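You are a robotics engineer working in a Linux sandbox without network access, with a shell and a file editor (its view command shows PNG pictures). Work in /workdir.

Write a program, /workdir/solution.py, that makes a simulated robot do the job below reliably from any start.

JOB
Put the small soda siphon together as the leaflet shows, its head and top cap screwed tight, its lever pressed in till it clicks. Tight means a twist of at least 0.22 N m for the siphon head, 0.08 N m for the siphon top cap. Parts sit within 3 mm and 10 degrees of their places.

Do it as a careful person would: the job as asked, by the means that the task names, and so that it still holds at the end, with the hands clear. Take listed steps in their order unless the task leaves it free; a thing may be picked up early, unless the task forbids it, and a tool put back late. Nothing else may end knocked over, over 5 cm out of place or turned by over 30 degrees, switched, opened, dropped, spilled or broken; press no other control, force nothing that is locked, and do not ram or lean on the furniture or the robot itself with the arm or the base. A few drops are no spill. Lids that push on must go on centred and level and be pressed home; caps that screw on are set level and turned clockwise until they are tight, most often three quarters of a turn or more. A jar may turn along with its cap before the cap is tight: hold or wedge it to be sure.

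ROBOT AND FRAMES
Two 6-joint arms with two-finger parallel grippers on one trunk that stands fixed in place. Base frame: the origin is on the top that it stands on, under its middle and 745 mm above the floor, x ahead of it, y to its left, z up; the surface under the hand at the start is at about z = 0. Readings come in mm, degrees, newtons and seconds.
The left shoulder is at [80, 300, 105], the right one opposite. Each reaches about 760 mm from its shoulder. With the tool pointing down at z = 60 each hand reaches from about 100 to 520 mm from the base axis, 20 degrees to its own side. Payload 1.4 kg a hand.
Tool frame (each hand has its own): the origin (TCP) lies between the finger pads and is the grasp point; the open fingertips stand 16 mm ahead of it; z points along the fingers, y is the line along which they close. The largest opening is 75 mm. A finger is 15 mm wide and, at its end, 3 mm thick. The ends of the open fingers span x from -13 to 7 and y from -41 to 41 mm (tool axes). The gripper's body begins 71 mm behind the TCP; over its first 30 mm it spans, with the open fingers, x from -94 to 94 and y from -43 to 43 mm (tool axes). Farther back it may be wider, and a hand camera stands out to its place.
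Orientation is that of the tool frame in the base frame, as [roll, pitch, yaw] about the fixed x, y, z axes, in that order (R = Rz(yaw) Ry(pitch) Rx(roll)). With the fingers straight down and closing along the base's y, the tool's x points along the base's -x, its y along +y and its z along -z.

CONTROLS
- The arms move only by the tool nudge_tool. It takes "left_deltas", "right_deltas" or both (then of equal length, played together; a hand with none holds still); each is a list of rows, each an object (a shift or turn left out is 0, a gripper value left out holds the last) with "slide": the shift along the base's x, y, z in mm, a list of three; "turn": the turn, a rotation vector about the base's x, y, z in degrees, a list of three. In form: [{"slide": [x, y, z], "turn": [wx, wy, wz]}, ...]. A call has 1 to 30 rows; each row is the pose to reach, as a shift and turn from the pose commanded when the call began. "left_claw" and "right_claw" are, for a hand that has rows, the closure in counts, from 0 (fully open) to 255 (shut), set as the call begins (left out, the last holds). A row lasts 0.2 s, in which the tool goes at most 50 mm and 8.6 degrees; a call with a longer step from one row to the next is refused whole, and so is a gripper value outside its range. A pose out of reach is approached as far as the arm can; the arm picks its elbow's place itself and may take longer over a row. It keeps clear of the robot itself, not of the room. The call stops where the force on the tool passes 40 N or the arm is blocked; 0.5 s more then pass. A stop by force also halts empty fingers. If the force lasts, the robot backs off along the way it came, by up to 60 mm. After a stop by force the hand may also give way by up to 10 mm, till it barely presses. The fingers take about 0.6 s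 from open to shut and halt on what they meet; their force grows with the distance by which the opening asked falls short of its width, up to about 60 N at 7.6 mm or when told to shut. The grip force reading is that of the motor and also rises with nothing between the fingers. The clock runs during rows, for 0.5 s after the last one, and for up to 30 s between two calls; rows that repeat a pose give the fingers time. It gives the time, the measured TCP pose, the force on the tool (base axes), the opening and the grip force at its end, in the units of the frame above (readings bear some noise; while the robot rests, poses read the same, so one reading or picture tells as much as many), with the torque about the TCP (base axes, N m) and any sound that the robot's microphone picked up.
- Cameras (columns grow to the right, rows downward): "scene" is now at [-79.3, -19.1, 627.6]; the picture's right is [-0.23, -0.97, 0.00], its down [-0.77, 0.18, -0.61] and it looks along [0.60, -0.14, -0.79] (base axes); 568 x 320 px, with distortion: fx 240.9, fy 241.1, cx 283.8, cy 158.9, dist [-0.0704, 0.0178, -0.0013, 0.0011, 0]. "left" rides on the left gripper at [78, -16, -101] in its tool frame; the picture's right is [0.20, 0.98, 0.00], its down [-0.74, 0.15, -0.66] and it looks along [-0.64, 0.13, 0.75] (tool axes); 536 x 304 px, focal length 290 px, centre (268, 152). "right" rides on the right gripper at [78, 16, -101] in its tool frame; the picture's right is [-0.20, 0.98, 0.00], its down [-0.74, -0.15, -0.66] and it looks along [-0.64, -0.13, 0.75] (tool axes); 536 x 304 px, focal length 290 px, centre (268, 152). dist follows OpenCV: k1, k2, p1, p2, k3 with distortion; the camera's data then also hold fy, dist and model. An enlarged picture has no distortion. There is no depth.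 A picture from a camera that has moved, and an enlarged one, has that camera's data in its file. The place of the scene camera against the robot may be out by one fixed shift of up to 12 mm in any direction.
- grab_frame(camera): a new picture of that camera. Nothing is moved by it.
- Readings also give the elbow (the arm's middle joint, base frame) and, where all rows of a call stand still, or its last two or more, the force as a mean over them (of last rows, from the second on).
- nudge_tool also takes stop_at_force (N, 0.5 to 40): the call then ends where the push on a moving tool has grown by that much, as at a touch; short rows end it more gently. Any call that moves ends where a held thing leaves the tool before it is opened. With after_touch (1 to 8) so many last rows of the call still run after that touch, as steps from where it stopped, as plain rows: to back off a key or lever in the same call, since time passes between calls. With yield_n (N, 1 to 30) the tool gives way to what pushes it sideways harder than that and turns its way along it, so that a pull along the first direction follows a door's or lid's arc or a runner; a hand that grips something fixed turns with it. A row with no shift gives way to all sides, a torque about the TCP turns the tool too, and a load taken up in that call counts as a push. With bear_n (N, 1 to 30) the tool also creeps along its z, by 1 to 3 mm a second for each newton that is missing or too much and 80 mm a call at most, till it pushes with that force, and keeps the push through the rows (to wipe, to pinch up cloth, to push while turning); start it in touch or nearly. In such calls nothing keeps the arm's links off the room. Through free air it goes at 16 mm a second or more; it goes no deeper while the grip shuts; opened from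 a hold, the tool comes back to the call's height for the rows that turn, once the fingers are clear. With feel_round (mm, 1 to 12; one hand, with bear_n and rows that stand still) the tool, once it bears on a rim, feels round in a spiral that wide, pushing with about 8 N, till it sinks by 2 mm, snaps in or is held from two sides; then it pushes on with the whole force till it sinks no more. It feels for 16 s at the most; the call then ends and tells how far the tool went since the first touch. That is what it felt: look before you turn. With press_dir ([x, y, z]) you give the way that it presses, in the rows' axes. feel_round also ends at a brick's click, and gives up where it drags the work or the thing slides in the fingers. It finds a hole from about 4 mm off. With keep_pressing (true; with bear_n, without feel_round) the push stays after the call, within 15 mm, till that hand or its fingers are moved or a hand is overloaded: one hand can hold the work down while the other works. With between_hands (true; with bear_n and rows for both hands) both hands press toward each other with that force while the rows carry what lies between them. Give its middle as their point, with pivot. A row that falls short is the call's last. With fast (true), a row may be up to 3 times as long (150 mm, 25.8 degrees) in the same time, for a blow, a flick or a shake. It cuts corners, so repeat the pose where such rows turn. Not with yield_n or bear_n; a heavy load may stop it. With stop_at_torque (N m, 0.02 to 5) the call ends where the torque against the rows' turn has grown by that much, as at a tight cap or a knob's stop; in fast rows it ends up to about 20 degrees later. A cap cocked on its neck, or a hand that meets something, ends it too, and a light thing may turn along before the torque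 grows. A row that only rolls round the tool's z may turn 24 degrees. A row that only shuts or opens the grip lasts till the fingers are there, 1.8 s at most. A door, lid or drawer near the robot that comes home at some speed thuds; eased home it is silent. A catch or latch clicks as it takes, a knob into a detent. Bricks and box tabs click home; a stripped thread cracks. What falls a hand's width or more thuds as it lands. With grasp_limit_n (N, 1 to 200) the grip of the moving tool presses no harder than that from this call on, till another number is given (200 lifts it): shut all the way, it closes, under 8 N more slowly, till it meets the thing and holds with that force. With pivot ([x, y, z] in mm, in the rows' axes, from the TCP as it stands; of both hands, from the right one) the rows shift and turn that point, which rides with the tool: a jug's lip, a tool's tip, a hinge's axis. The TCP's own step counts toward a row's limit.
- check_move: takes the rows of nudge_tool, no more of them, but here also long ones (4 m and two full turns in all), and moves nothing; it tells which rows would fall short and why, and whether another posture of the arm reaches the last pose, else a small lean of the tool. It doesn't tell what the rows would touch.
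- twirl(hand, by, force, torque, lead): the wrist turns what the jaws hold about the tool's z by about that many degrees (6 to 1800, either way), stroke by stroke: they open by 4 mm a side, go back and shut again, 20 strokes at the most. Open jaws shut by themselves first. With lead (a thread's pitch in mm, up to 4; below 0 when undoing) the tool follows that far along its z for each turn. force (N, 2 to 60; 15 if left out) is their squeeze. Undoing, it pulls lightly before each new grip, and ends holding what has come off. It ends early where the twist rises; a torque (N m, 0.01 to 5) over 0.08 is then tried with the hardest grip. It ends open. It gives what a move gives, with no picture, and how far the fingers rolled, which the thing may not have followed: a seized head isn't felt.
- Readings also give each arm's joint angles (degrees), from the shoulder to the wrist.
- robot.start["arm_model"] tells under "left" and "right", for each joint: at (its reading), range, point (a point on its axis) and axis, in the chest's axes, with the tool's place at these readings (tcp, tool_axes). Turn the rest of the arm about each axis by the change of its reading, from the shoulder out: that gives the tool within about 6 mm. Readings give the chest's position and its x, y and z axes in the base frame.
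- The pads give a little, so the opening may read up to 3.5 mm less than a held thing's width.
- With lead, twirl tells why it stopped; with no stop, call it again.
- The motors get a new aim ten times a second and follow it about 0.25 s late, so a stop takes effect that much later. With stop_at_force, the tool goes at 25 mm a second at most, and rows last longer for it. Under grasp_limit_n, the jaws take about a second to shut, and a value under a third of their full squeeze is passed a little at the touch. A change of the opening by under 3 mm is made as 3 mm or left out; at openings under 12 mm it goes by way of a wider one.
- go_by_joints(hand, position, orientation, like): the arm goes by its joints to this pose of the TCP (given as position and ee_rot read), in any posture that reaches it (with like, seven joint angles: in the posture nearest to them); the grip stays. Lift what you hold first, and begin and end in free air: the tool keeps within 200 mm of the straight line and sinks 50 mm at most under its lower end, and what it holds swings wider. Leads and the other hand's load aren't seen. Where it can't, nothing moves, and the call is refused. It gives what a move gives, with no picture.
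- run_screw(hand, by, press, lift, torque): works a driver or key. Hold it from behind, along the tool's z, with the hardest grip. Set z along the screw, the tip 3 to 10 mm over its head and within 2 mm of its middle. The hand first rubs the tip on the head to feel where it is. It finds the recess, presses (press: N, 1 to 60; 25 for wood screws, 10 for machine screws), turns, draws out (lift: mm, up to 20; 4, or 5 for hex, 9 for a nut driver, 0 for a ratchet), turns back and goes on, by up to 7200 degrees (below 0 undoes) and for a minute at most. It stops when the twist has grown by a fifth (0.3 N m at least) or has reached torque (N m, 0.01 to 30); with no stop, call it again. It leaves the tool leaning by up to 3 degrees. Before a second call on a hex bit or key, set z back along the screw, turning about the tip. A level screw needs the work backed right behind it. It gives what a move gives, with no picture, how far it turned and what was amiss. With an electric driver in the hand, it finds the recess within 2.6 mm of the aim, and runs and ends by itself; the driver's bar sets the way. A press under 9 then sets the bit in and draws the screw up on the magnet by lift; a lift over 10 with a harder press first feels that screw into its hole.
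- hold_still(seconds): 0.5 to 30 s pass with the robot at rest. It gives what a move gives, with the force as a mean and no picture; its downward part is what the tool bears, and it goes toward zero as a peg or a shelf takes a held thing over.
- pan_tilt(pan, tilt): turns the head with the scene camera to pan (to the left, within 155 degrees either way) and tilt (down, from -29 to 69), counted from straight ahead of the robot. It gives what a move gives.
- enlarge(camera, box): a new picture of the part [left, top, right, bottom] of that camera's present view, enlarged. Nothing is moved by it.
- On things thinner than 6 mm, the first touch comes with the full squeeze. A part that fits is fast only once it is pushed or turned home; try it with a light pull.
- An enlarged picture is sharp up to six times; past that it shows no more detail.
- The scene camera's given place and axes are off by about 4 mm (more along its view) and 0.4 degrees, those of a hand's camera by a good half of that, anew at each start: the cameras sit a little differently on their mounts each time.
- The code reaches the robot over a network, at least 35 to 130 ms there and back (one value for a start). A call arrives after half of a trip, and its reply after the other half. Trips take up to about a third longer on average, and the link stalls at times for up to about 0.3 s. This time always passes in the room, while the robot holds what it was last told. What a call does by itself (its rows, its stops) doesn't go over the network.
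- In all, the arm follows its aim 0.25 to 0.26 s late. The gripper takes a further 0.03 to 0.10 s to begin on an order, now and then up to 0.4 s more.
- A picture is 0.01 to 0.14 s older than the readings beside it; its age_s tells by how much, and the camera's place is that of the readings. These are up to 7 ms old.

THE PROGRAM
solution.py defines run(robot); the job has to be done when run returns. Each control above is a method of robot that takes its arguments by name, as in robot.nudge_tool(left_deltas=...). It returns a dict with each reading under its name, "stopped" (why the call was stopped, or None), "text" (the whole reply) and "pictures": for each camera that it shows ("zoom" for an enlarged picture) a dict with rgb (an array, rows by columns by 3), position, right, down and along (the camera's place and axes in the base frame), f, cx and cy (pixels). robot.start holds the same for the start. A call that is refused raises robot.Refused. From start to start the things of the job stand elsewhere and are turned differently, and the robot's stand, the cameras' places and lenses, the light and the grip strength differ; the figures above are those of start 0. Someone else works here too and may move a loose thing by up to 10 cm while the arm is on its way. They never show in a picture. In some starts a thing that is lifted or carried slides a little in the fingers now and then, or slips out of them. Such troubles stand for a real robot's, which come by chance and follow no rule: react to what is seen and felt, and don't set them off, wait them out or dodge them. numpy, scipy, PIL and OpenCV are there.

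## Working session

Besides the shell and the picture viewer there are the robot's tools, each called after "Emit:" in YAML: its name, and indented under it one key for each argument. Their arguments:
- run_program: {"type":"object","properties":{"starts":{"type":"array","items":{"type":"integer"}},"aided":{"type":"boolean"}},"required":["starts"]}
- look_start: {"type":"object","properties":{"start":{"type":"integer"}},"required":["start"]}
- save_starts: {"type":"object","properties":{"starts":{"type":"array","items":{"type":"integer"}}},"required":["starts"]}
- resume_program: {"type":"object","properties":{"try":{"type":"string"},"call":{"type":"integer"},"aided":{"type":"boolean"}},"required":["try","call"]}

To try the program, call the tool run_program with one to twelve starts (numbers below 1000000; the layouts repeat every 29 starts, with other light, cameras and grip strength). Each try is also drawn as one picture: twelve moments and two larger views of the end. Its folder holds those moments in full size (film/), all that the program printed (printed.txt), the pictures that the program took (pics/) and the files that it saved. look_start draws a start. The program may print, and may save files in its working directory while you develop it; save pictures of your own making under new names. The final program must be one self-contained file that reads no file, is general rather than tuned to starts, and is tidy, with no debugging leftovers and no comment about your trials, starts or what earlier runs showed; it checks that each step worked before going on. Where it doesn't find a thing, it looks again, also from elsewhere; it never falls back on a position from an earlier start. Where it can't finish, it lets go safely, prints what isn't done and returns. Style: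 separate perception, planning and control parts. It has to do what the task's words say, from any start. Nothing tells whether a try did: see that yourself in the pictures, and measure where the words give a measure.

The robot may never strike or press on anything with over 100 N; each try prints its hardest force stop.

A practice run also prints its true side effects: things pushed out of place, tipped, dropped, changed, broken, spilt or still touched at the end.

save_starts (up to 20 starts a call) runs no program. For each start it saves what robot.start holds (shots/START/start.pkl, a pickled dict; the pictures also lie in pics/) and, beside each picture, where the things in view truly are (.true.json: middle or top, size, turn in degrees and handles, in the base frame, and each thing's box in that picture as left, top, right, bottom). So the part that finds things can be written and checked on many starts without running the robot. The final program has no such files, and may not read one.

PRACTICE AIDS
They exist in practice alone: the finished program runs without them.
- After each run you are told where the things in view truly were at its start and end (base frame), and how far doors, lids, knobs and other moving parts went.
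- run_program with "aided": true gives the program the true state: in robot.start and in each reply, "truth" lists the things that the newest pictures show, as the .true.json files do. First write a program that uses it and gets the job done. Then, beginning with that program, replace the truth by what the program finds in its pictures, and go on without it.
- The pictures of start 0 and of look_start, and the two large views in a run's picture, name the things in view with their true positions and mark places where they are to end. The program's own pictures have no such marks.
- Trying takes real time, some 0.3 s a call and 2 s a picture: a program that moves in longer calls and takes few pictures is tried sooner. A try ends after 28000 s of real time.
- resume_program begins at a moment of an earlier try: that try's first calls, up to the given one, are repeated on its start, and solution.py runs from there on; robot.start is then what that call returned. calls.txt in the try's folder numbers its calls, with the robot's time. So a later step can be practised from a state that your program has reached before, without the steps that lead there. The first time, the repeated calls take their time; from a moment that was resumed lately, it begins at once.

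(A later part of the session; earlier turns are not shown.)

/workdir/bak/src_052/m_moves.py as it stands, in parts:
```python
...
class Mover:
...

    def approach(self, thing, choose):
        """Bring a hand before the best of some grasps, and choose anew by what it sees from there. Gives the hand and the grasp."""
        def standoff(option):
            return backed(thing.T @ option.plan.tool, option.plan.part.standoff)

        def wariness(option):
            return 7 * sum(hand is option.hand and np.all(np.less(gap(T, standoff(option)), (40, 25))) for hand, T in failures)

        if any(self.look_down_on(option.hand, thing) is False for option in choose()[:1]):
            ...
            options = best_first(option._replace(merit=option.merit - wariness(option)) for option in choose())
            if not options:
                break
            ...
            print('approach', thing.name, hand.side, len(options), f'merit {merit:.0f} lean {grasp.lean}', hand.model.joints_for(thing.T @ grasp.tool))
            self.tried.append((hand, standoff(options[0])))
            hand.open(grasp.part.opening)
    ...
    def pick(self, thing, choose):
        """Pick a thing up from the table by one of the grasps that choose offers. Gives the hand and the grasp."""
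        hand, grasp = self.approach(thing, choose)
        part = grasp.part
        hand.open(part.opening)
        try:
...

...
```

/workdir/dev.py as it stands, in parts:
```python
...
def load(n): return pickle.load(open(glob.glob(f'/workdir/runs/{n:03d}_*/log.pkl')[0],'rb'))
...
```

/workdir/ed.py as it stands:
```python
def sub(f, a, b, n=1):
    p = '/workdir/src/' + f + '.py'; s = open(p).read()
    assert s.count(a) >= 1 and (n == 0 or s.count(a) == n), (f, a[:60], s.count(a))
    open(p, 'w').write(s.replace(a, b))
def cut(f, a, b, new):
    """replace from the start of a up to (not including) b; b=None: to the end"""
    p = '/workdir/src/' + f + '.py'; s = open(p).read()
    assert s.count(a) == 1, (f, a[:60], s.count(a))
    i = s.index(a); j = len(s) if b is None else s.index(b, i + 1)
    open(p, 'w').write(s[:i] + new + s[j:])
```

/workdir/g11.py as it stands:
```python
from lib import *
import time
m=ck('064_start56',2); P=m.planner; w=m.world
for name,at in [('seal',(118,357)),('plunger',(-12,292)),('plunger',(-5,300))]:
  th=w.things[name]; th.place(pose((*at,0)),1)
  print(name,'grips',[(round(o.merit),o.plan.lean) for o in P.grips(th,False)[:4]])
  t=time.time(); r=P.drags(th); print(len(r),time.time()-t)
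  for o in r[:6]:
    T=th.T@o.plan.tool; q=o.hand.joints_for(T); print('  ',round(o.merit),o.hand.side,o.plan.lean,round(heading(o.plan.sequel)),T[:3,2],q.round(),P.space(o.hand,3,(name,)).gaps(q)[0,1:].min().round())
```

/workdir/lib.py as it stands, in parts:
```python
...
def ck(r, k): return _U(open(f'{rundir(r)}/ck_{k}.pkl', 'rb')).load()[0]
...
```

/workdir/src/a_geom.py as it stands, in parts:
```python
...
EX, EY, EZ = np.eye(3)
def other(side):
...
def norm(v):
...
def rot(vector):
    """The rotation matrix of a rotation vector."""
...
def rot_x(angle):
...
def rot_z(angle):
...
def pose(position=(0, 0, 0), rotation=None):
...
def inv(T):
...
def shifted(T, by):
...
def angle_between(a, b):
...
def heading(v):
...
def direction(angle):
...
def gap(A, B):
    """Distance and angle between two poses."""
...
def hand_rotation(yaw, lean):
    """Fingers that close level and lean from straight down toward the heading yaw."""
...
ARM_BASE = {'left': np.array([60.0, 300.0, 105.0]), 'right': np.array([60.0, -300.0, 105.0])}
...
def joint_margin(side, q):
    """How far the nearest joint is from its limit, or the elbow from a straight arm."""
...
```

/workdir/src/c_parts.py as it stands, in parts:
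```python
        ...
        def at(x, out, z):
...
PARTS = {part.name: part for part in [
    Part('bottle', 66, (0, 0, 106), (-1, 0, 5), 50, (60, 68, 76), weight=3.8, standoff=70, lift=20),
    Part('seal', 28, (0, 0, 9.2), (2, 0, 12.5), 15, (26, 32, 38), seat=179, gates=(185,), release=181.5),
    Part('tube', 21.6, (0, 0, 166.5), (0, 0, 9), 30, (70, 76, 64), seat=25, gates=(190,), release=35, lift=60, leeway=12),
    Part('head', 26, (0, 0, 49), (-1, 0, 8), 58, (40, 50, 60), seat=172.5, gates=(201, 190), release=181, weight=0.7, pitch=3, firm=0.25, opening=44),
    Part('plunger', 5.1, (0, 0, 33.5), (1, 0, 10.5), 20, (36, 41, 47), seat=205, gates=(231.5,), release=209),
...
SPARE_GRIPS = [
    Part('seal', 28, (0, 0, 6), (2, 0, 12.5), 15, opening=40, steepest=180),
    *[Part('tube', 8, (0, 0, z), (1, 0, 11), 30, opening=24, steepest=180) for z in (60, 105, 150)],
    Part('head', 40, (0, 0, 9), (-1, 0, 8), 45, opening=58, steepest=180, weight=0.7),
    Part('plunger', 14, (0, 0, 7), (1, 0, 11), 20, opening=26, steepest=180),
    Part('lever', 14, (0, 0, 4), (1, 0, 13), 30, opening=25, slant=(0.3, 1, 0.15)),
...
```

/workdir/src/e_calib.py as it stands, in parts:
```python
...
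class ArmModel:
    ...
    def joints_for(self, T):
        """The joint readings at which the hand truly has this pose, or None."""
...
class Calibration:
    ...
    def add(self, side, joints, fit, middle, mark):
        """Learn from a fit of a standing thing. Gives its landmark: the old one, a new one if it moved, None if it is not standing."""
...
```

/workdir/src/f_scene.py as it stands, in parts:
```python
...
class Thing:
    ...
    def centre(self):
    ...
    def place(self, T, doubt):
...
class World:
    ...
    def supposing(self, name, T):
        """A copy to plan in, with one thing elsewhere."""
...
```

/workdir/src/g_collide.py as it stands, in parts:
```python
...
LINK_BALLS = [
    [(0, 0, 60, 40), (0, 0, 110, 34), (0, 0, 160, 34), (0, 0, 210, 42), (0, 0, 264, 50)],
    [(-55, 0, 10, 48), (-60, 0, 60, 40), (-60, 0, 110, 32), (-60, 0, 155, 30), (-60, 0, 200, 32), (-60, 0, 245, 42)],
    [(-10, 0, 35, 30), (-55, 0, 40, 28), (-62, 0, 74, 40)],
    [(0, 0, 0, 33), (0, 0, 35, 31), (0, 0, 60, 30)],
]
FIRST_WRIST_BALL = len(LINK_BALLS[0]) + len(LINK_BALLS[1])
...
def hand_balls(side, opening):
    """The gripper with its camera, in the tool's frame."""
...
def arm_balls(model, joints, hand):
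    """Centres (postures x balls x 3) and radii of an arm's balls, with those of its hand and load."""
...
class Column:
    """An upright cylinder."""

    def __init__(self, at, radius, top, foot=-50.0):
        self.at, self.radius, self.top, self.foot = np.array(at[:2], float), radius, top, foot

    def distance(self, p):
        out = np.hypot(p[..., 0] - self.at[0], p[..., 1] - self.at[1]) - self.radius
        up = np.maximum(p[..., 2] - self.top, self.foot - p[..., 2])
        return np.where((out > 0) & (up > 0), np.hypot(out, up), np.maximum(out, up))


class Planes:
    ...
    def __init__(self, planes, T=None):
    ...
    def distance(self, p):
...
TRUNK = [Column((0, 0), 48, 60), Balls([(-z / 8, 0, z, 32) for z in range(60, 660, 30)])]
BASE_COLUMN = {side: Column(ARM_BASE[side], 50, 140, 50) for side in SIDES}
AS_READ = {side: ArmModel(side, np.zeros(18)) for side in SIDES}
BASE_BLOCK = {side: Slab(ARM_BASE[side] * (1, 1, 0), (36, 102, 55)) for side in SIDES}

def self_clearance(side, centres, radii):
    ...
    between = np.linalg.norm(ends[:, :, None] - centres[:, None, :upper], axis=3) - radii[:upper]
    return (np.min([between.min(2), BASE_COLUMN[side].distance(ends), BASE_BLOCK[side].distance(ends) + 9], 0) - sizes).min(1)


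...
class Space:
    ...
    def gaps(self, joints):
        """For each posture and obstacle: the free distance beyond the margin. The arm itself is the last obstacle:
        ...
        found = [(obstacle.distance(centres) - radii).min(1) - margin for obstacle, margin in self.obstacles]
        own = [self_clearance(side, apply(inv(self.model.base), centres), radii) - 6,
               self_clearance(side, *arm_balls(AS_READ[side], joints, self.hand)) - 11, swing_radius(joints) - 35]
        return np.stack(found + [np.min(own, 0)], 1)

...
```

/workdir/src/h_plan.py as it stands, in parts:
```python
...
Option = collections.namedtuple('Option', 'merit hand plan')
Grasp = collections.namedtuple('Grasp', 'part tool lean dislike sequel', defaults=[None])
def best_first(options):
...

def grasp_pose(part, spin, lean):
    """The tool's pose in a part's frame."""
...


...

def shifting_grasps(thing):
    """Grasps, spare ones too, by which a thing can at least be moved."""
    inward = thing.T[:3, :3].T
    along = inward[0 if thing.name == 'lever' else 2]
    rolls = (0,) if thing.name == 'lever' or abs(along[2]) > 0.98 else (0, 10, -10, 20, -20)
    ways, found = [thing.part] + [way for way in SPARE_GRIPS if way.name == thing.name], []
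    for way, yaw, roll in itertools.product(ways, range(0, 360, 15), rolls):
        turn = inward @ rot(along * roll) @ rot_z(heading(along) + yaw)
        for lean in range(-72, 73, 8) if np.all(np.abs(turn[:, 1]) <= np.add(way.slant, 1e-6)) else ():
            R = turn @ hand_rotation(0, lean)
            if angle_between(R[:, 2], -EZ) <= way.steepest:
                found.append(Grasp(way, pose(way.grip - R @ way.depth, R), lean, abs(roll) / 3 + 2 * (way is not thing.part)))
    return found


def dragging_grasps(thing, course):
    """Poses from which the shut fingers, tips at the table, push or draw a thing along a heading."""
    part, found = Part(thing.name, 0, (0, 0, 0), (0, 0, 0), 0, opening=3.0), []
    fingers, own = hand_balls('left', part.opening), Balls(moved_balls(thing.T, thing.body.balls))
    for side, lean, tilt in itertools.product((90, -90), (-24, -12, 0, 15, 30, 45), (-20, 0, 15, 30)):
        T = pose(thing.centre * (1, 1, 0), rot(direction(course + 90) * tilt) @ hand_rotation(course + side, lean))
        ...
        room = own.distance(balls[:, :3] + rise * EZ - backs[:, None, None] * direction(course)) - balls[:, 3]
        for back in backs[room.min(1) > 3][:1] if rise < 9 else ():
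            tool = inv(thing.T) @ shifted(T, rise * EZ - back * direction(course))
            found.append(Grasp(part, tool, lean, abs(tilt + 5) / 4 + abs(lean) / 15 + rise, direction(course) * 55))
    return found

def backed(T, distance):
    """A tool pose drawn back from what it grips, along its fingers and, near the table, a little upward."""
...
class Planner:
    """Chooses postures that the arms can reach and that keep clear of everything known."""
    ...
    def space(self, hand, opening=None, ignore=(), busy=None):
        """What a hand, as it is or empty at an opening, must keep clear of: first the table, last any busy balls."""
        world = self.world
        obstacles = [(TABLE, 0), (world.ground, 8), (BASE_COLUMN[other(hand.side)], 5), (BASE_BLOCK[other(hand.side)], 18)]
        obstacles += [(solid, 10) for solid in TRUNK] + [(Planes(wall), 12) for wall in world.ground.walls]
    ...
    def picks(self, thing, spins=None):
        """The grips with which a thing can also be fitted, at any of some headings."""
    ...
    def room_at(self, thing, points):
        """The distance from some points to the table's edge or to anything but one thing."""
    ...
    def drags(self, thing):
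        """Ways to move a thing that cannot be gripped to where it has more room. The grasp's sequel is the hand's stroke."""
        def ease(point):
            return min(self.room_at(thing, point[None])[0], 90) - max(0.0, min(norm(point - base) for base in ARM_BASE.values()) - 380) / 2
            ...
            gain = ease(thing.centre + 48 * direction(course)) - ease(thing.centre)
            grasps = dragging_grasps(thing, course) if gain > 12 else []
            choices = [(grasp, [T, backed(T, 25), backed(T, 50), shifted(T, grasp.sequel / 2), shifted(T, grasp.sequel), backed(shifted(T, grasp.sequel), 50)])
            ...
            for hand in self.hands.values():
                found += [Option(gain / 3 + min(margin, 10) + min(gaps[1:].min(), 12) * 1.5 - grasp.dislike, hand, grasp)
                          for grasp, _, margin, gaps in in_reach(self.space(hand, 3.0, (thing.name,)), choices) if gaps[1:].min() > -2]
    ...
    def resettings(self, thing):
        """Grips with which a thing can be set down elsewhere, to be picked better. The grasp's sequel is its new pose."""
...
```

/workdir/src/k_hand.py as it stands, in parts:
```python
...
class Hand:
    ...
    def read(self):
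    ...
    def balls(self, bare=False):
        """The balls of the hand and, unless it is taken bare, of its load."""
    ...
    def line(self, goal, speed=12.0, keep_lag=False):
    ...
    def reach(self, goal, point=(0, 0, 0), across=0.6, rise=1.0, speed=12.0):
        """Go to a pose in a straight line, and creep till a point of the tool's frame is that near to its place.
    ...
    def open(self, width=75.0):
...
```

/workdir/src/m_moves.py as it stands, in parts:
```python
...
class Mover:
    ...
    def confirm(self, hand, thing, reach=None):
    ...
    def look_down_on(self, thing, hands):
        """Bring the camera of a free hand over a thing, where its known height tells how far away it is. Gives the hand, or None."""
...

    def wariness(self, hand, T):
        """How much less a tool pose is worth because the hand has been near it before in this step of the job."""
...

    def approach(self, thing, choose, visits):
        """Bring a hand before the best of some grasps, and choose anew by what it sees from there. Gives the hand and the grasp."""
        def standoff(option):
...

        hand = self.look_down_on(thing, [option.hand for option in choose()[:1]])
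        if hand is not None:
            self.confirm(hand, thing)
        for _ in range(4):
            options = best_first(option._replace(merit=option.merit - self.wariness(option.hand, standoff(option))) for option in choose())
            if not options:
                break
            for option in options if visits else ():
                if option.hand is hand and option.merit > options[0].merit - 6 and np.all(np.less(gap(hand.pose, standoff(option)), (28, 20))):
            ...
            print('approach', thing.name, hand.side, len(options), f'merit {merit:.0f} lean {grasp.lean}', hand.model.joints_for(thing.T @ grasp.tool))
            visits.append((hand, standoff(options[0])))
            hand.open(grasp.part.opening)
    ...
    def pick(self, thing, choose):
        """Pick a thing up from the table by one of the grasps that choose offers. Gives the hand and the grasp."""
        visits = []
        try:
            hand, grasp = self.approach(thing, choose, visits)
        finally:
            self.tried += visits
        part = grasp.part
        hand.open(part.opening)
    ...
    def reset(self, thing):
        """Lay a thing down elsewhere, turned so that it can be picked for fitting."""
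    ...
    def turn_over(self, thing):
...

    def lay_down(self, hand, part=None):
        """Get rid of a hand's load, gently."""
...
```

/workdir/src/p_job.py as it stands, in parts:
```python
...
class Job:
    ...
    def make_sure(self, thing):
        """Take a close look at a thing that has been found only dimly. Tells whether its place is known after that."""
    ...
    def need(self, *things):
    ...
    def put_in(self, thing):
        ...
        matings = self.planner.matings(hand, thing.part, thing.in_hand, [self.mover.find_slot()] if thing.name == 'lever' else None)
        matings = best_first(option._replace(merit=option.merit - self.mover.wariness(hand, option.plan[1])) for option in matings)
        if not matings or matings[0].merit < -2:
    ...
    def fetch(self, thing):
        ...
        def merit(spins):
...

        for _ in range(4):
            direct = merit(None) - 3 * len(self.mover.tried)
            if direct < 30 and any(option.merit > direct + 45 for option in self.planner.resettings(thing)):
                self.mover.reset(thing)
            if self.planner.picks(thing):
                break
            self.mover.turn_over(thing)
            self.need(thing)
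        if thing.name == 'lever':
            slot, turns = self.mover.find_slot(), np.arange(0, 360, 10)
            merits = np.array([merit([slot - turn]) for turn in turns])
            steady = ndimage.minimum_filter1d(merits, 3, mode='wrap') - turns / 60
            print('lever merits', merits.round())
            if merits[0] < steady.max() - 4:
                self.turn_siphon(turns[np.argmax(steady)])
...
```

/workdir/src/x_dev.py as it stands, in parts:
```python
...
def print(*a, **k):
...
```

```bash
cd /workdir && cat > g14.py <<'E'
from lib import *
from scipy.optimize import least_squares
M=AS_READ['left']; D=pickle.load(open('tmp/self.pkl','rb'))
C=[];Rr=None
for op,q in D:
    c,r=arm_balls(M,q,hand_balls('left',op)); C.append(c[0]); Rr=r
C=np.array(C); Q=np.array([q for _,q in D]); E=C[:,FIRST_WRIST_BALL+1:]-(60,300,0); S=Rr[FIRST_WRIST_BALL+1:]; U=C[:,:5]-(60,300,0)
sw=np.stack([np.cos(np.radians(Q[:,0])),np.sin(np.radians(Q[:,0]))],1)
def parts(p):
    a0,a1,b0,b1,zt,dx,R,foot,top,ru,rod=p
    s=S.copy(); s[15:18]=rod
    x,y,z=np.abs(E[...,0]),np.abs(E[...,1]),E[...,2]
    blk=np.max([(x-a0+a1*z)/np.hypot(1,a1),(y-b0+b1*z)/np.hypot(1,b1),z-zt],0)
    out=np.linalg.norm(E[...,:2]-dx*sw[:,None],axis=2)-R; up=np.maximum(z-top,foot-z)
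    col=np.where((out>0)&(up>0),np.hypot(out,up),np.maximum(out,up))
    upp=(np.linalg.norm(E[:,:,None]-U[:,None],axis=3)-np.r_[ru,Rr[1:5]]).min(2)
    return np.stack([blk-s,col-s,upp-s],1)
def res(p): return parts(p).min((1,2))
best=None
rng=np.random.default_rng(0)
for k in range(25):
    p0=np.array([36,0,102,0.3,55,10,50,50,140,40,8.])+rng.normal(size=11)*(3,.1,5,.3,8,5,5,10,10,3,2)
    f=least_squares(res,p0,loss='soft_l1',f_scale=2)
    if best is None or f.cost<best.cost: best=f
print(best.x, np.percentile(res(best.x),[1,5,25,50,75,95,99]))
P=parts(best.x); k=P.min(2).argmin(1); r=res(best.x)
for j in range(3): print(j,(k==j).sum(),np.percentile(r[k==j],[0,5,50,95,100]))
for i in np.argsort(-np.abs(r))[:14]:
    b=P[i,k[i]].argmin(); print(round(r[i]),k[i],b,E[i,b].round(),Q[i].round(),D[i][0])
E
python3 g14.py
```

```text
[-129.36  -11.42  291.61   19.48   13.37   31.93   28.63   80.55  144.51   -5.64   18.39] [-8.52 -2.99 -0.91 -0.03  0.94  2.96  4.03]
0 359 [-11.24  -3.75   0.02   3.07   4.8 ]
1 60 [-3.98 -1.75 -0.13  2.07  3.67]Traceback (most recent call last):
  File "/workdir/g14.py", line 27, in <module>
    for j in range(3): print(j,(k==j).sum(),np.percentile(r[k==j],[0,5,50,95,100]))
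                                            ~~~~~~~~~~~~~^^^^^^^^^^^^^^^^^^^^^^^^^
    return _quantile_unchecked(
        a, q, axis, out, overwrite_input, method, keepdims, weights)
    return _ureduce(a,
                    func=_quantile_ureduce_func,
    ...<5 lines>...
                    overwrite_input=overwrite_input,
                    method=method)
    r = func(a, **kwargs)
    result = _quantile(arr,
                       quantiles=q,
    ...<2 lines>...
                       out=out,
                       weights=wgt)
    slices_having_nans = np.isnan(arr[-1, ...])
                                  ~~~^^^^^^^^^
IndexError: index -1 is out of bounds for axis 0 with size 0
```

```bash
cd /workdir && python3 - <<'E'
s=open('g14.py').read()
s=s.replace("f=least_squares(res,p0,loss='soft_l1',f_scale=2)","lo=np.array([20,-.1,60,-.1,30,-20,20,10,100,25,2]); hi=np.array([70,1,130,1.5,90,40,70,90,170,55,14]); f=least_squares(res,np.clip(p0,lo+1e-3,hi-1e-3),loss='soft_l1',f_scale=2,bounds=(lo,hi))")
s=s.replace("np.percentile(r[k==j],[0,5,50,95,100])","np.percentile(np.r_[r[k==j],0],[0,5,50,95,100])")
open('g14.py','w').write(s)
E
python3 g14.py
```

```text
[ 29.51  -0.01  95.33  -0.06  61.52  20.98  43.17  83.86 144.27  45.11  14.  ] [-8.53 -6.4  -2.5  -0.03  2.58  5.43  9.54]
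0 182 [-11.91  -7.58   0.08   6.83  13.67]
1 171 [-8.79 -5.27 -0.08  4.46  6.94]
2 66 [-6.85 -5.34 -0.11  4.65  6.62]
14 0 34 [   4. -113.   26.] [-76.   8. 129.  69.  13.  48.] 50
-12 0 7 [ 35. 106.  44.] [ 73. -10. 154.  55.  27. -53.] 3
12 0 34 [  20. -111.   14.] [-92.  -5. 137.  60.  -7.  29.] 50
11 0 38 [   5. -125.   74.] [-81.  -5. 139.  64.  -4. -56.] 3
11 0 38 [ 55. -86.  71.] [-56. -25. 149.  55.  -1. -44.] 28
10 0 51 [  4. 108.   8.] [100.  -6. 140.  60.   4. -16.] 3
9 0 38 [  16. -123.   72.] [-70.  -6. 141.  58.  12. -42.] 28
-9 0 19 [ 30. 104.  63.] [ 70. -31. 154.  56.  -8.  99.] 3
-9 0 37 [ 17. 104.  66.] [ 91. -16. 147.  57.  14. -60.] 50
-9 1 11 [ 66. -11.  76.] [-47. -17. 159.  58. -27.  44.] 28
-9 0 13 [40. 83. 73.] [ 69.   1. 147.  62.  16. -17.] 3
8 0 38 [  29. -122.   69.] [-72.  -8. 141.  57.   7. -33.] 28
-8 0 51 [-24.  88.   5.] [125.   3. 139.  62.   9. -20.] 28
-8 0 18 [ 33. -95.  68.] [-59. -27. 150.  58.  -8.  86.] 50
```

```bash
cd /workdir && python3 - <<'E'
s=open('g14.py').read()
s=s.replace("a0,a1,b0,b1,zt,dx,R,foot,top,ru,rod=p","a0,cx,b0,cy,zt,dx,R,foot,top,ru,rod=p; a1=b1=0")
s=s.replace("np.abs(E[...,0]),np.abs(E[...,1])","np.abs(E[...,0]-cx),np.abs(E[...,1]-cy)")
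s=s.replace("blk=np.max([(x-a0+a1*z)/np.hypot(1,a1),(y-b0+b1*z)/np.hypot(1,b1),z-zt],0)","be=np.stack([x-a0,y-b0,z-zt],-1); blk=np.linalg.norm(np.maximum(be,0),axis=-1)+np.minimum(be.max(-1),0)")
s=s.replace("lo=np.array([20,-.1,60,-.1,30,-20,20,10,100,25,2]); hi=np.array([70,1,130,1.5,90,40,70,90,170,55,14])","lo=np.array([20,-20,60,-20,30,-20,20,10,100,25,2]); hi=np.array([70,20,130,20,90,40,70,100,170,55,20])")
open('g14.py','w').write(s)
E
python3 g14.py
```

```text
[ 28.6    0.28 102.88  -2.67  60.    22.62  40.86  82.49 143.26  43.36  15.62] [-8.   -6.1  -2.47  0.04  2.65  6.13  8.55]
0 180 [-11.58  -7.06   0.04   7.51  11.98]
1 177 [-8.55 -5.04  0.04  5.01  7.67]
2 62 [-6.71 -5.23 -0.15  4.54  6.75]
12 0 44 [ 48. -95.  36.] [-56. -25. 149.  55.  -1. -44.] 28
-12 0 7 [ 35. 106.  44.] [ 73. -10. 154.  55.  27. -53.] 3
11 0 24 [49. 86. 60.] [ 59. -24. 147.  59.   9.  65.] 50
10 0 41 [  5. 120.  57.] [ 89. -18. 144.  59. -10. -51.] 3
10 0 41 [ -5. 120.  59.] [103.  -9. 140.  58.   9. -42.] 50
-9 0 51 [ 22. -98.   9.] [-58.   5. 136.  63.  10. -21.] 28
-9 0 19 [ 30. 104.  63.] [ 70. -31. 154.  56.  -8.  99.] 3
9 0 44 [ 44. 100.  31.] [ 64.  -5. 141.  67.  14.  60.] 3
-9 1 11 [ 66. -11.  76.] [-47. -17. 159.  58. -27.  44.] 28
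9 0 24 [ -1. 119.  56.] [ 88. -19. 145.  60.  11.  63.] 3
8 0 41 [  6. 119.  59.] [ 97. -17. 144.  58.   3. -32.] 3
8 0 38 [ -6. 117.  74.] [ 97. -20. 145.  60. -11. -68.] 3
-8 0 37 [ 25. 106.  62.] [ 92. -18. 150.  59.  14. -52.] 3
-8 0 34 [ 23. -90.   8.] [-60.  10. 134.  66.   5.  -8.] 3
```

```bash
cd /workdir && python3 - <<'E'
s=open('g14.py').read()
s=s.replace("    col=np.where((out>0)&(up>0),np.hypot(out,up),np.maximum(out,up))","    col=np.linalg.norm(E-np.c_[20*sw,np.full(len(sw),105)][:,None],axis=2)-R")
s=s.replace("s[15:18]=rod","s[15:18]=14")
open('g15.py','w').write(s)
E
python3 g15.py | head -8
```

```text
[ 28.52   0.31 103.06  -2.88  59.62  39.7   47.89  18.94 128.58  46.56   7.31] [-8.88 -7.2  -3.23 -0.08  2.97  6.99  9.09]
0 178 [-11.53  -6.96   0.03   7.81  12.02]
1 148 [-9.69 -7.88 -0.09  5.52  8.98]
2 93 [-8.29 -6.47  0.06  7.22  9.11]
12 0 44 [ 48. -95.  36.] [-56. -25. 149.  55.  -1. -44.] 28
-12 0 7 [ 35. 106.  44.] [ 73. -10. 154.  55.  27. -53.] 3
11 0 24 [49. 86. 60.] [ 59. -24. 147.  59.   9.  65.] 50
10 0 41 [  5. 120.  57.] [ 89. -18. 144.  59. -10. -51.] 3
```

```bash
cd /workdir && cat > e1.py <<'E'
from ed import *
sub('g_collide', "    [(0, 0, 60, 40), (0, 0, 110, 34)", "    [(0, 0, 0, 47), (0, 0, 60, 45), (0, 0, 110, 34)")
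sub('g_collide', """    return (np.min([between.min(2), BASE_COLUMN[side].distance(ends), BASE_BLOCK[side].distance(ends) + 9], 0) - sizes).min(1)""",
"""    return (np.minimum(between.min(2), BASE_BLOCK[side].distance(ends)) - sizes).min(1)""")
sub('g_collide', "(36, 102, 55)", "(29, 104, 60)")
sub('g_collide', "Column(ARM_BASE[side], 50, 140, 50)", "Column(ARM_BASE[side], 55, 145)")
sub('g_collide', "centres), radii) - 6,", "centres), radii) - 3,")
sub('g_collide', "joints, self.hand)) - 11,", "joints, self.hand)) - 8,")
sub('g_collide', """    def __init__(self, at, radius, top, foot=-50.0):
        self.at, self.radius, self.top, self.foot = np.array(at[:2], float), radius, top, foot
""", """    def __init__(self, at, radius, top):
        self.at, self.radius, self.top = np.array(at[:2], float), radius, top
""")
sub('g_collide', "        up = np.maximum(p[..., 2] - self.top, self.foot - p[..., 2])", "        up = p[..., 2] - self.top")
sub('h_plan', "(BASE_BLOCK[other(hand.side)], 18)", "(BASE_BLOCK[other(hand.side)], 23)")
sub('h_plan', "(-24, -12, 0, 15, 30, 45), (-20, 0, 15, 30)", "(-32, -24, -12, 0, 15, 30, 45), (-20, 0, 12, 24, 34)")
cut('h_plan', "        def ease(point):", "            grasps = dragging_grasps", """        def ease(move):
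            world = self.world.supposing(thing.name, shifted(thing.T, move))
            grips, point = Planner(world, self.hands).grips(world.things[thing.name], fitting=False), thing.centre + move
            room = min(self.room_at(thing, point[None])[0], 90) - max(380, min(norm(point - base) for base in ARM_BASE.values())) / 2
            return room / 3 + (min(grips[0].merit, 25) if grips else -25)

        found, now = [], ease(np.zeros(3))
        for course in range(0, 360, 15):
            clear = self.room_at(thing, thing.centre + np.outer((25, 50), direction(course))).min() > min(thing.body.radius, self.room_at(thing, thing.centre[None])[0] - 5)
            gain = ease(50 * direction(course)) - now if clear else 0
""")
sub('h_plan', "if gain > 12 else []", "if gain > 4 else []")
sub('h_plan', "Option(gain / 3 + min(margin, 10)", "Option(gain / 2 + min(margin, 10)")
E
python3 e1.py; grep -n "Column(" src/*.py; python3 g11.py
```

```text
src/g_collide.py:104:TRUNK = [Column((0, 0), 48, 60), Balls([(-z / 8, 0, z, 32) for z in range(60, 660, 30)])]
src/g_collide.py:105:BASE_COLUMN = {side: Column(ARM_BASE[side], 55, 145) for side in SIDES}
src/h_plan.py:138:        space.obstacles.append((Column(self.site, 35, 135), 0))
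seal grips []
2 8.452311754226685
   18 left -32 60 [-0.63 -0.03 -0.77] [  3.   8. 141.  70.  -1.  42.] 3.0
   14 left -24 60 [-0.54 -0.12 -0.83] [  8.   0. 144.  69.   2.  46.] -1.0
plunger grips []
5 6.1463823318481445
   32 left -32 165 [ 0.31  0.47 -0.83] [-128.    2.  144.   67.    2.  -24.] 3.0
   26 left -24 150 [ 0.53  0.17 -0.83] [-149.    1.  142.   69.   -9.  -34.] 2.0
   25 left -32 150 [ 0.56  0.29 -0.77] [-145.    9.  139.   70.   -6.  -32.] 4.0
   24 left -32 165 [ 0.47  0.42 -0.77] [-135.    7.  141.   70.   -3.  -35.] 2.0
   23 left -24 165 [ 0.46  0.3  -0.83] [-140.   -0.  144.   69.   -6.  -39.] -1.0
plunger grips []
0 6.202619791030884
```

```bash
cd /workdir && cat > g13.py <<'E'
from lib import *
m=ck('064_start56',2); P=m.planner; w=m.world; h=m.hands['left']
def detail(q,op):
    c,r=arm_balls(AS_READ['left'],q,hand_balls('left',op))
    ends,sizes=c[0,FIRST_WRIST_BALL+1:],r[FIRST_WRIST_BALL+1:]; up=len(LINK_BALLS[0])
    a=(np.linalg.norm(ends[:,None]-c[0,None,:up],axis=2)-r[:up]).min(1)-sizes; s=BASE_BLOCK['left'].distance(ends)-sizes
    return ' '.join(f'{n} {x.min():.0f}({x.argmin()})' for n,x in (('up',a),('blk',s)))
for name,at,part in [('plunger',(-12,292),SPARE_GRIPS[5]),('plunger',(-12,292),PARTS['plunger']),('seal',(118,357),SPARE_GRIPS[0])]:
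  th=w.things[name]; th.place(pose((*at,0)),1); rows=[]; sp=P.space(h,part.opening,(name,))
  for yaw,lean,tilt in itertools.product(range(0,360,5),range(-40,30,4),(0,-8,8,-16,16)):
    R=rot(direction(yaw)*tilt)@hand_rotation(yaw,lean); T=pose(th.T[:3,3]+part.grip-R@part.depth,R); q=h.model.joints_for(T)
    if joint_margin('left',q)>4:
        G=sp.gaps(q)[0]
        if G[0]>-5 and G[1:].min()>-14: rows.append((G[1:].min(),yaw,lean,tilt,q,G[0]))
  print(name,part.width)
  for t in (0,8,16):
    for r in sorted([r for r in rows if abs(r[3])==t],key=lambda r:-r[0])[:3]: print('  ',round(r[0]),r[1:4],r[4].round(),'table',round(r[5],1),detail(r[4],part.opening))
E
python3 g13.py
```

```text
plunger 14
   -5 (255, -28, 0) [-127.   -5.  147.   64.    9.  -18.] table 0.4 up 3(17) blk 5(38)
   -6 (255, -24, 0) [-128.  -11.  148.   64.    8.  -19.] table 0.6 up 2(13) blk 5(38)
   -6 (260, -36, 0) [-121.    4.  145.   65.   11.  -15.] table -0.6 up 2(17) blk 2(38)
   7 (250, -36, 8) [-133.    7.  141.   67.    6.  -21.] table -4.6 up 15(17) blk 17(51)
   7 (250, -32, 8) [-135.    3.  143.   66.    5.  -23.] table -1.8 up 15(38) blk 17(38)
   6 (245, -28, 8) [-139.   -1.  143.   65.    3.  -23.] table -1.6 up 14(38) blk 18(51)
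   12 (230, -28, 16) [-154.    4.  140.   67.   -3.  -27.] table -3.5 up 21(17) blk 20(51)
   12 (230, -32, 16) [-152.    8.  139.   68.   -2.  -25.] table -3.7 up 21(17) blk 20(51)
   11 (235, -28, 16) [-151.    3.  140.   67.   -2.  -28.] table -3.5 up 20(38) blk 19(51)
plunger 5.1
   -3 (255, -40, 0) [-124.    4.  140.   73.   11.  -13.] table 18.3 up 5(17) blk 13(37)
   -4 (250, -40, 0) [-128.    5.  139.   74.   10.  -12.] table 18.3 up 4(17) blk 16(51)
   -5 (250, -36, 0) [-129.    1.  140.   73.   10.  -13.] table 25.5 up 3(17) blk 16(51)
   7 (240, -40, 8) [-139.    8.  136.   75.    5.  -17.] table 14.3 up 15(44) blk 17(51)
   6 (235, -40, 8) [-142.    9.  135.   75.    4.  -16.] table 14.3 up 14(17) blk 17(51)
   4 (245, -40, 8) [-135.    7.  137.   75.    6.  -19.] table 14.3 up 12(41) blk 16(51)
   12 (220, -40, 16) [-156.   12.  133.   77.   -3.  -21.] table 10.4 up 20(17) blk 20(51)
   11 (225, -40, 16) [-153.   11.  133.   77.   -1.  -22.] table 10.4 up 19(44) blk 19(51)
   10 (230, -40, 16) [-150.   11.  134.   77.   -0.  -23.] table 10.4 up 18(44) blk 18(51)
seal 28
   -11 (315, -28, 0) [-14.  -9. 150.  63. -15.  30.] table 0.2 up -3(11) blk 12(34)
   -12 (310, -32, 0) [-19.  -5. 150.  63. -17.  29.] table -0.1 up -3(11) blk 11(34)
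   -12 (320, -24, 0) [ -9. -12. 150.  63. -13.  31.] table 0.6 up -4(11) blk 12(34)
   0 (325, -32, -8) [ -3.   2. 144.  65. -11.  33.] table -3.1 up 8(21) blk 13(34)
   -1 (330, -28, -8) [  2.  -2. 144.  65.  -9.  34.] table -2.7 up 7(21) blk 14(34)
   -1 (335, -24, -8) [  7.  -5. 145.  64.  -7.  34.] table -2.4 up 7(21) blk 15(34)
   5 (350, -20, -16) [ 23.  -3. 142.  66.   0.  39.] table -4.9 up 13(21) blk 18(34)
   3 (355, -16, -16) [ 29.  -6. 143.  65.   3.  39.] table -4.5 up 11(17) blk 20(34)
   3 (345, -20, -16) [ 21.  -3. 142.  66.  -0.  41.] table -4.9 up 11(21) blk 17(34)
```

```bash
cd /workdir && cat > e1.py <<'E'
from ed import *
cut('h_plan', "def shifting_grasps(thing):", "def dragging_grasps", '''def shifting_grasps(thing):
    """Grasps, spare ones too, by which a thing can at least be moved. Tilted ones reach into narrow places."""
    inward = thing.T[:3, :3].T
    along = inward[0 if thing.name == 'lever' else 2]
    rolls = (0,) if thing.name == 'lever' or abs(along[2]) > 0.98 else (0, 10, -10, 20, -20)
    ways, found = [thing.part] + [way for way in SPARE_GRIPS if way.name == thing.name], []
    for way, yaw, roll in itertools.product(ways, range(0, 360, 15), rolls):
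        turn = inward @ rot(along * roll) @ rot_z(heading(along) + yaw)
        if np.all(np.abs(turn[:, 1]) <= np.add(way.slant, 1e-6)):
            slopes = [(lean, 0) for lean in range(-72, 73, 8)]
            slopes += list(itertools.product(range(-36, 37, 8), (10, -10))) if len(rolls) == 1 and way is not thing.part else []
            for lean, tilt in slopes:
                R = turn @ rot_x(tilt) @ hand_rotation(0, lean)
                if angle_between(R[:, 2], -EZ) <= way.steepest:
                    place = way.grip - R @ way.depth + inward[:, 2] * way.opening * abs(tilt) / 130
                    found.append(Grasp(way, pose(place, R), lean, abs(roll) / 3 + abs(tilt) + 2 * (way is not thing.part)))
    return found


''')
sub('h_plan', """        for back in backs[room.min(1) > 3][:1] if rise < 9 else ():
            tool = inv(thing.T) @ shifted(T, rise * EZ - back * direction(course))
            found.append(Grasp(part, tool, lean, abs(tilt + 5) / 4 + abs(lean) / 15 + rise, direction(course) * 55))""",
"""        for k in np.flatnonzero(room.min(1) > 3)[:1] if rise < 9 else ():
            tool, touch = shifted(T, rise * EZ - backs[k] * direction(course)), balls[np.argmin(room[k]), 2] + rise
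            found.append(Grasp(part, inv(thing.T) @ tool, lean, abs(tilt + 5) / 4 + abs(lean) / 15 + touch / 2, direction(course) * 55))""")
sub('m_moves', """    def lay_down(self, hand, part=None):""", """    def drag(self, thing):
        \"\"\"Move a thing over the table with the tips of the shut fingers. It has to be found anew after that.\"\"\"
        hand, grasp = self.approach(thing, lambda: self.planner.drags(thing))
        start = thing.T @ grasp.tool
        try:
            hand.line(backed(start, 25))
            hand.reach(start, (0, 0, 14), across=1.5, speed=8)
            hand.line(shifted(start, grasp.sequel), speed=5)
        finally:
            thing.place(shifted(thing.T, 0.9 * (hand.pose - start)[:3, 3] * (1, 1, 0)), 15.0)
            thing.landmark, thing.dim, thing.tumbled = None, True, True
            hand.line(backed(shifted(hand.pose, -0.08 * grasp.sequel), 50))

    def lay_down(self, hand, part=None):""")
sub('m_moves', "def approach(self, thing, choose, visits):", "def approach(self, thing, choose):")
sub('m_moves', """        hand = self.look_down_on(thing, [option.hand for option in choose()[:1]])
        if hand is not None:
            self.confirm(hand, thing)
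        for _ in range(4):
            options = best_first(option._replace(merit=option.merit - self.wariness(option.hand, standoff(option))) for option in choose())
            if not options:
                break
            for option in options if visits else ():""", """        hand, earlier = self.look_down_on(thing, [option.hand for option in choose()[:1]]), list(self.tried)
        if hand is not None:
            self.confirm(hand, thing)
        for visit in range(4):
            options = best_first(option._replace(merit=option.merit - wariness(earlier, option.hand, standoff(option))) for option in choose())
            if not options:
                break
            for option in options if visit else ():""")
sub('m_moves', "visits.append((hand, standoff(options[0])))", "self.tried.append((hand, standoff(options[0])))")
sub('m_moves', """        visits = []
        try:
            hand, grasp = self.approach(thing, choose, visits)
        finally:
            self.tried += visits
""", """        hand, grasp = self.approach(thing, choose)
""")
cut('m_moves', "    def wariness(self, hand, T):", "    def approach(", "")
sub('h_plan', "def grasp_pose(", '''def wariness(tried, hand, T):
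    """How much less a tool pose is worth because a hand has been tried near it before."""
    return 7 * sum(hand is earlier and np.all(np.less(gap(T, there), (40, 25))) for earlier, there in tried)


def grasp_pose(''')
sub('p_job', "self.mover.wariness(hand, option.plan[1])", "wariness(self.mover.tried, hand, option.plan[1])")
cut('p_job', "        for _ in range(4):\n            direct", "        if thing.name == 'lever':\n            slot", """        for _ in range(4):
            doubt = 3 * len(self.mover.tried)
            direct = merit(None) - doubt
            if direct < 30 and any(option.merit > direct + 45 for option in self.planner.resettings(thing)):
                self.mover.reset(thing)
            if self.planner.picks(thing) and (direct > -15 or merit(None) - doubt > direct):
                break
            if any(option.merit > doubt - 25 for option in self.planner.grips(thing, fitting=False)) and not self.planner.picks(thing):
                self.mover.turn_over(thing)
            else:
                self.mover.drag(thing)
                self.make_sure(thing)
            self.need(thing)
""")
E
python3 e1.py; python3 g11.py
```

```text
seal grips [(-24, -28)]
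2 14.920944213867188
   18 left -32 60 [-0.63 -0.03 -0.77] [  3.   8. 141.  70.  -1.  42.] 3.0
   13 left -24 60 [-0.54 -0.12 -0.83] [  8.   0. 144.  69.   2.  46.] -1.0
plunger grips [(-9, -28), (-16, -20), (-19, -28)]
5 9.322481632232666
   23 left -32 165 [ 0.31  0.47 -0.83] [-128.    2.  144.   67.    2.  -24.] 3.0
   17 left -32 150 [ 0.56  0.29 -0.77] [-145.    9.  139.   70.   -6.  -32.] 4.0
   16 left -32 165 [ 0.47  0.42 -0.77] [-135.    7.  141.   70.   -3.  -35.] 2.0
   14 left -24 150 [ 0.53  0.17 -0.83] [-149.    1.  142.   69.   -9.  -34.] 2.0
   10 left -24 165 [ 0.46  0.3  -0.83] [-140.   -0.  144.   69.   -6.  -39.] -1.0
plunger grips [(-22, -28)]
0 11.987857580184937
```

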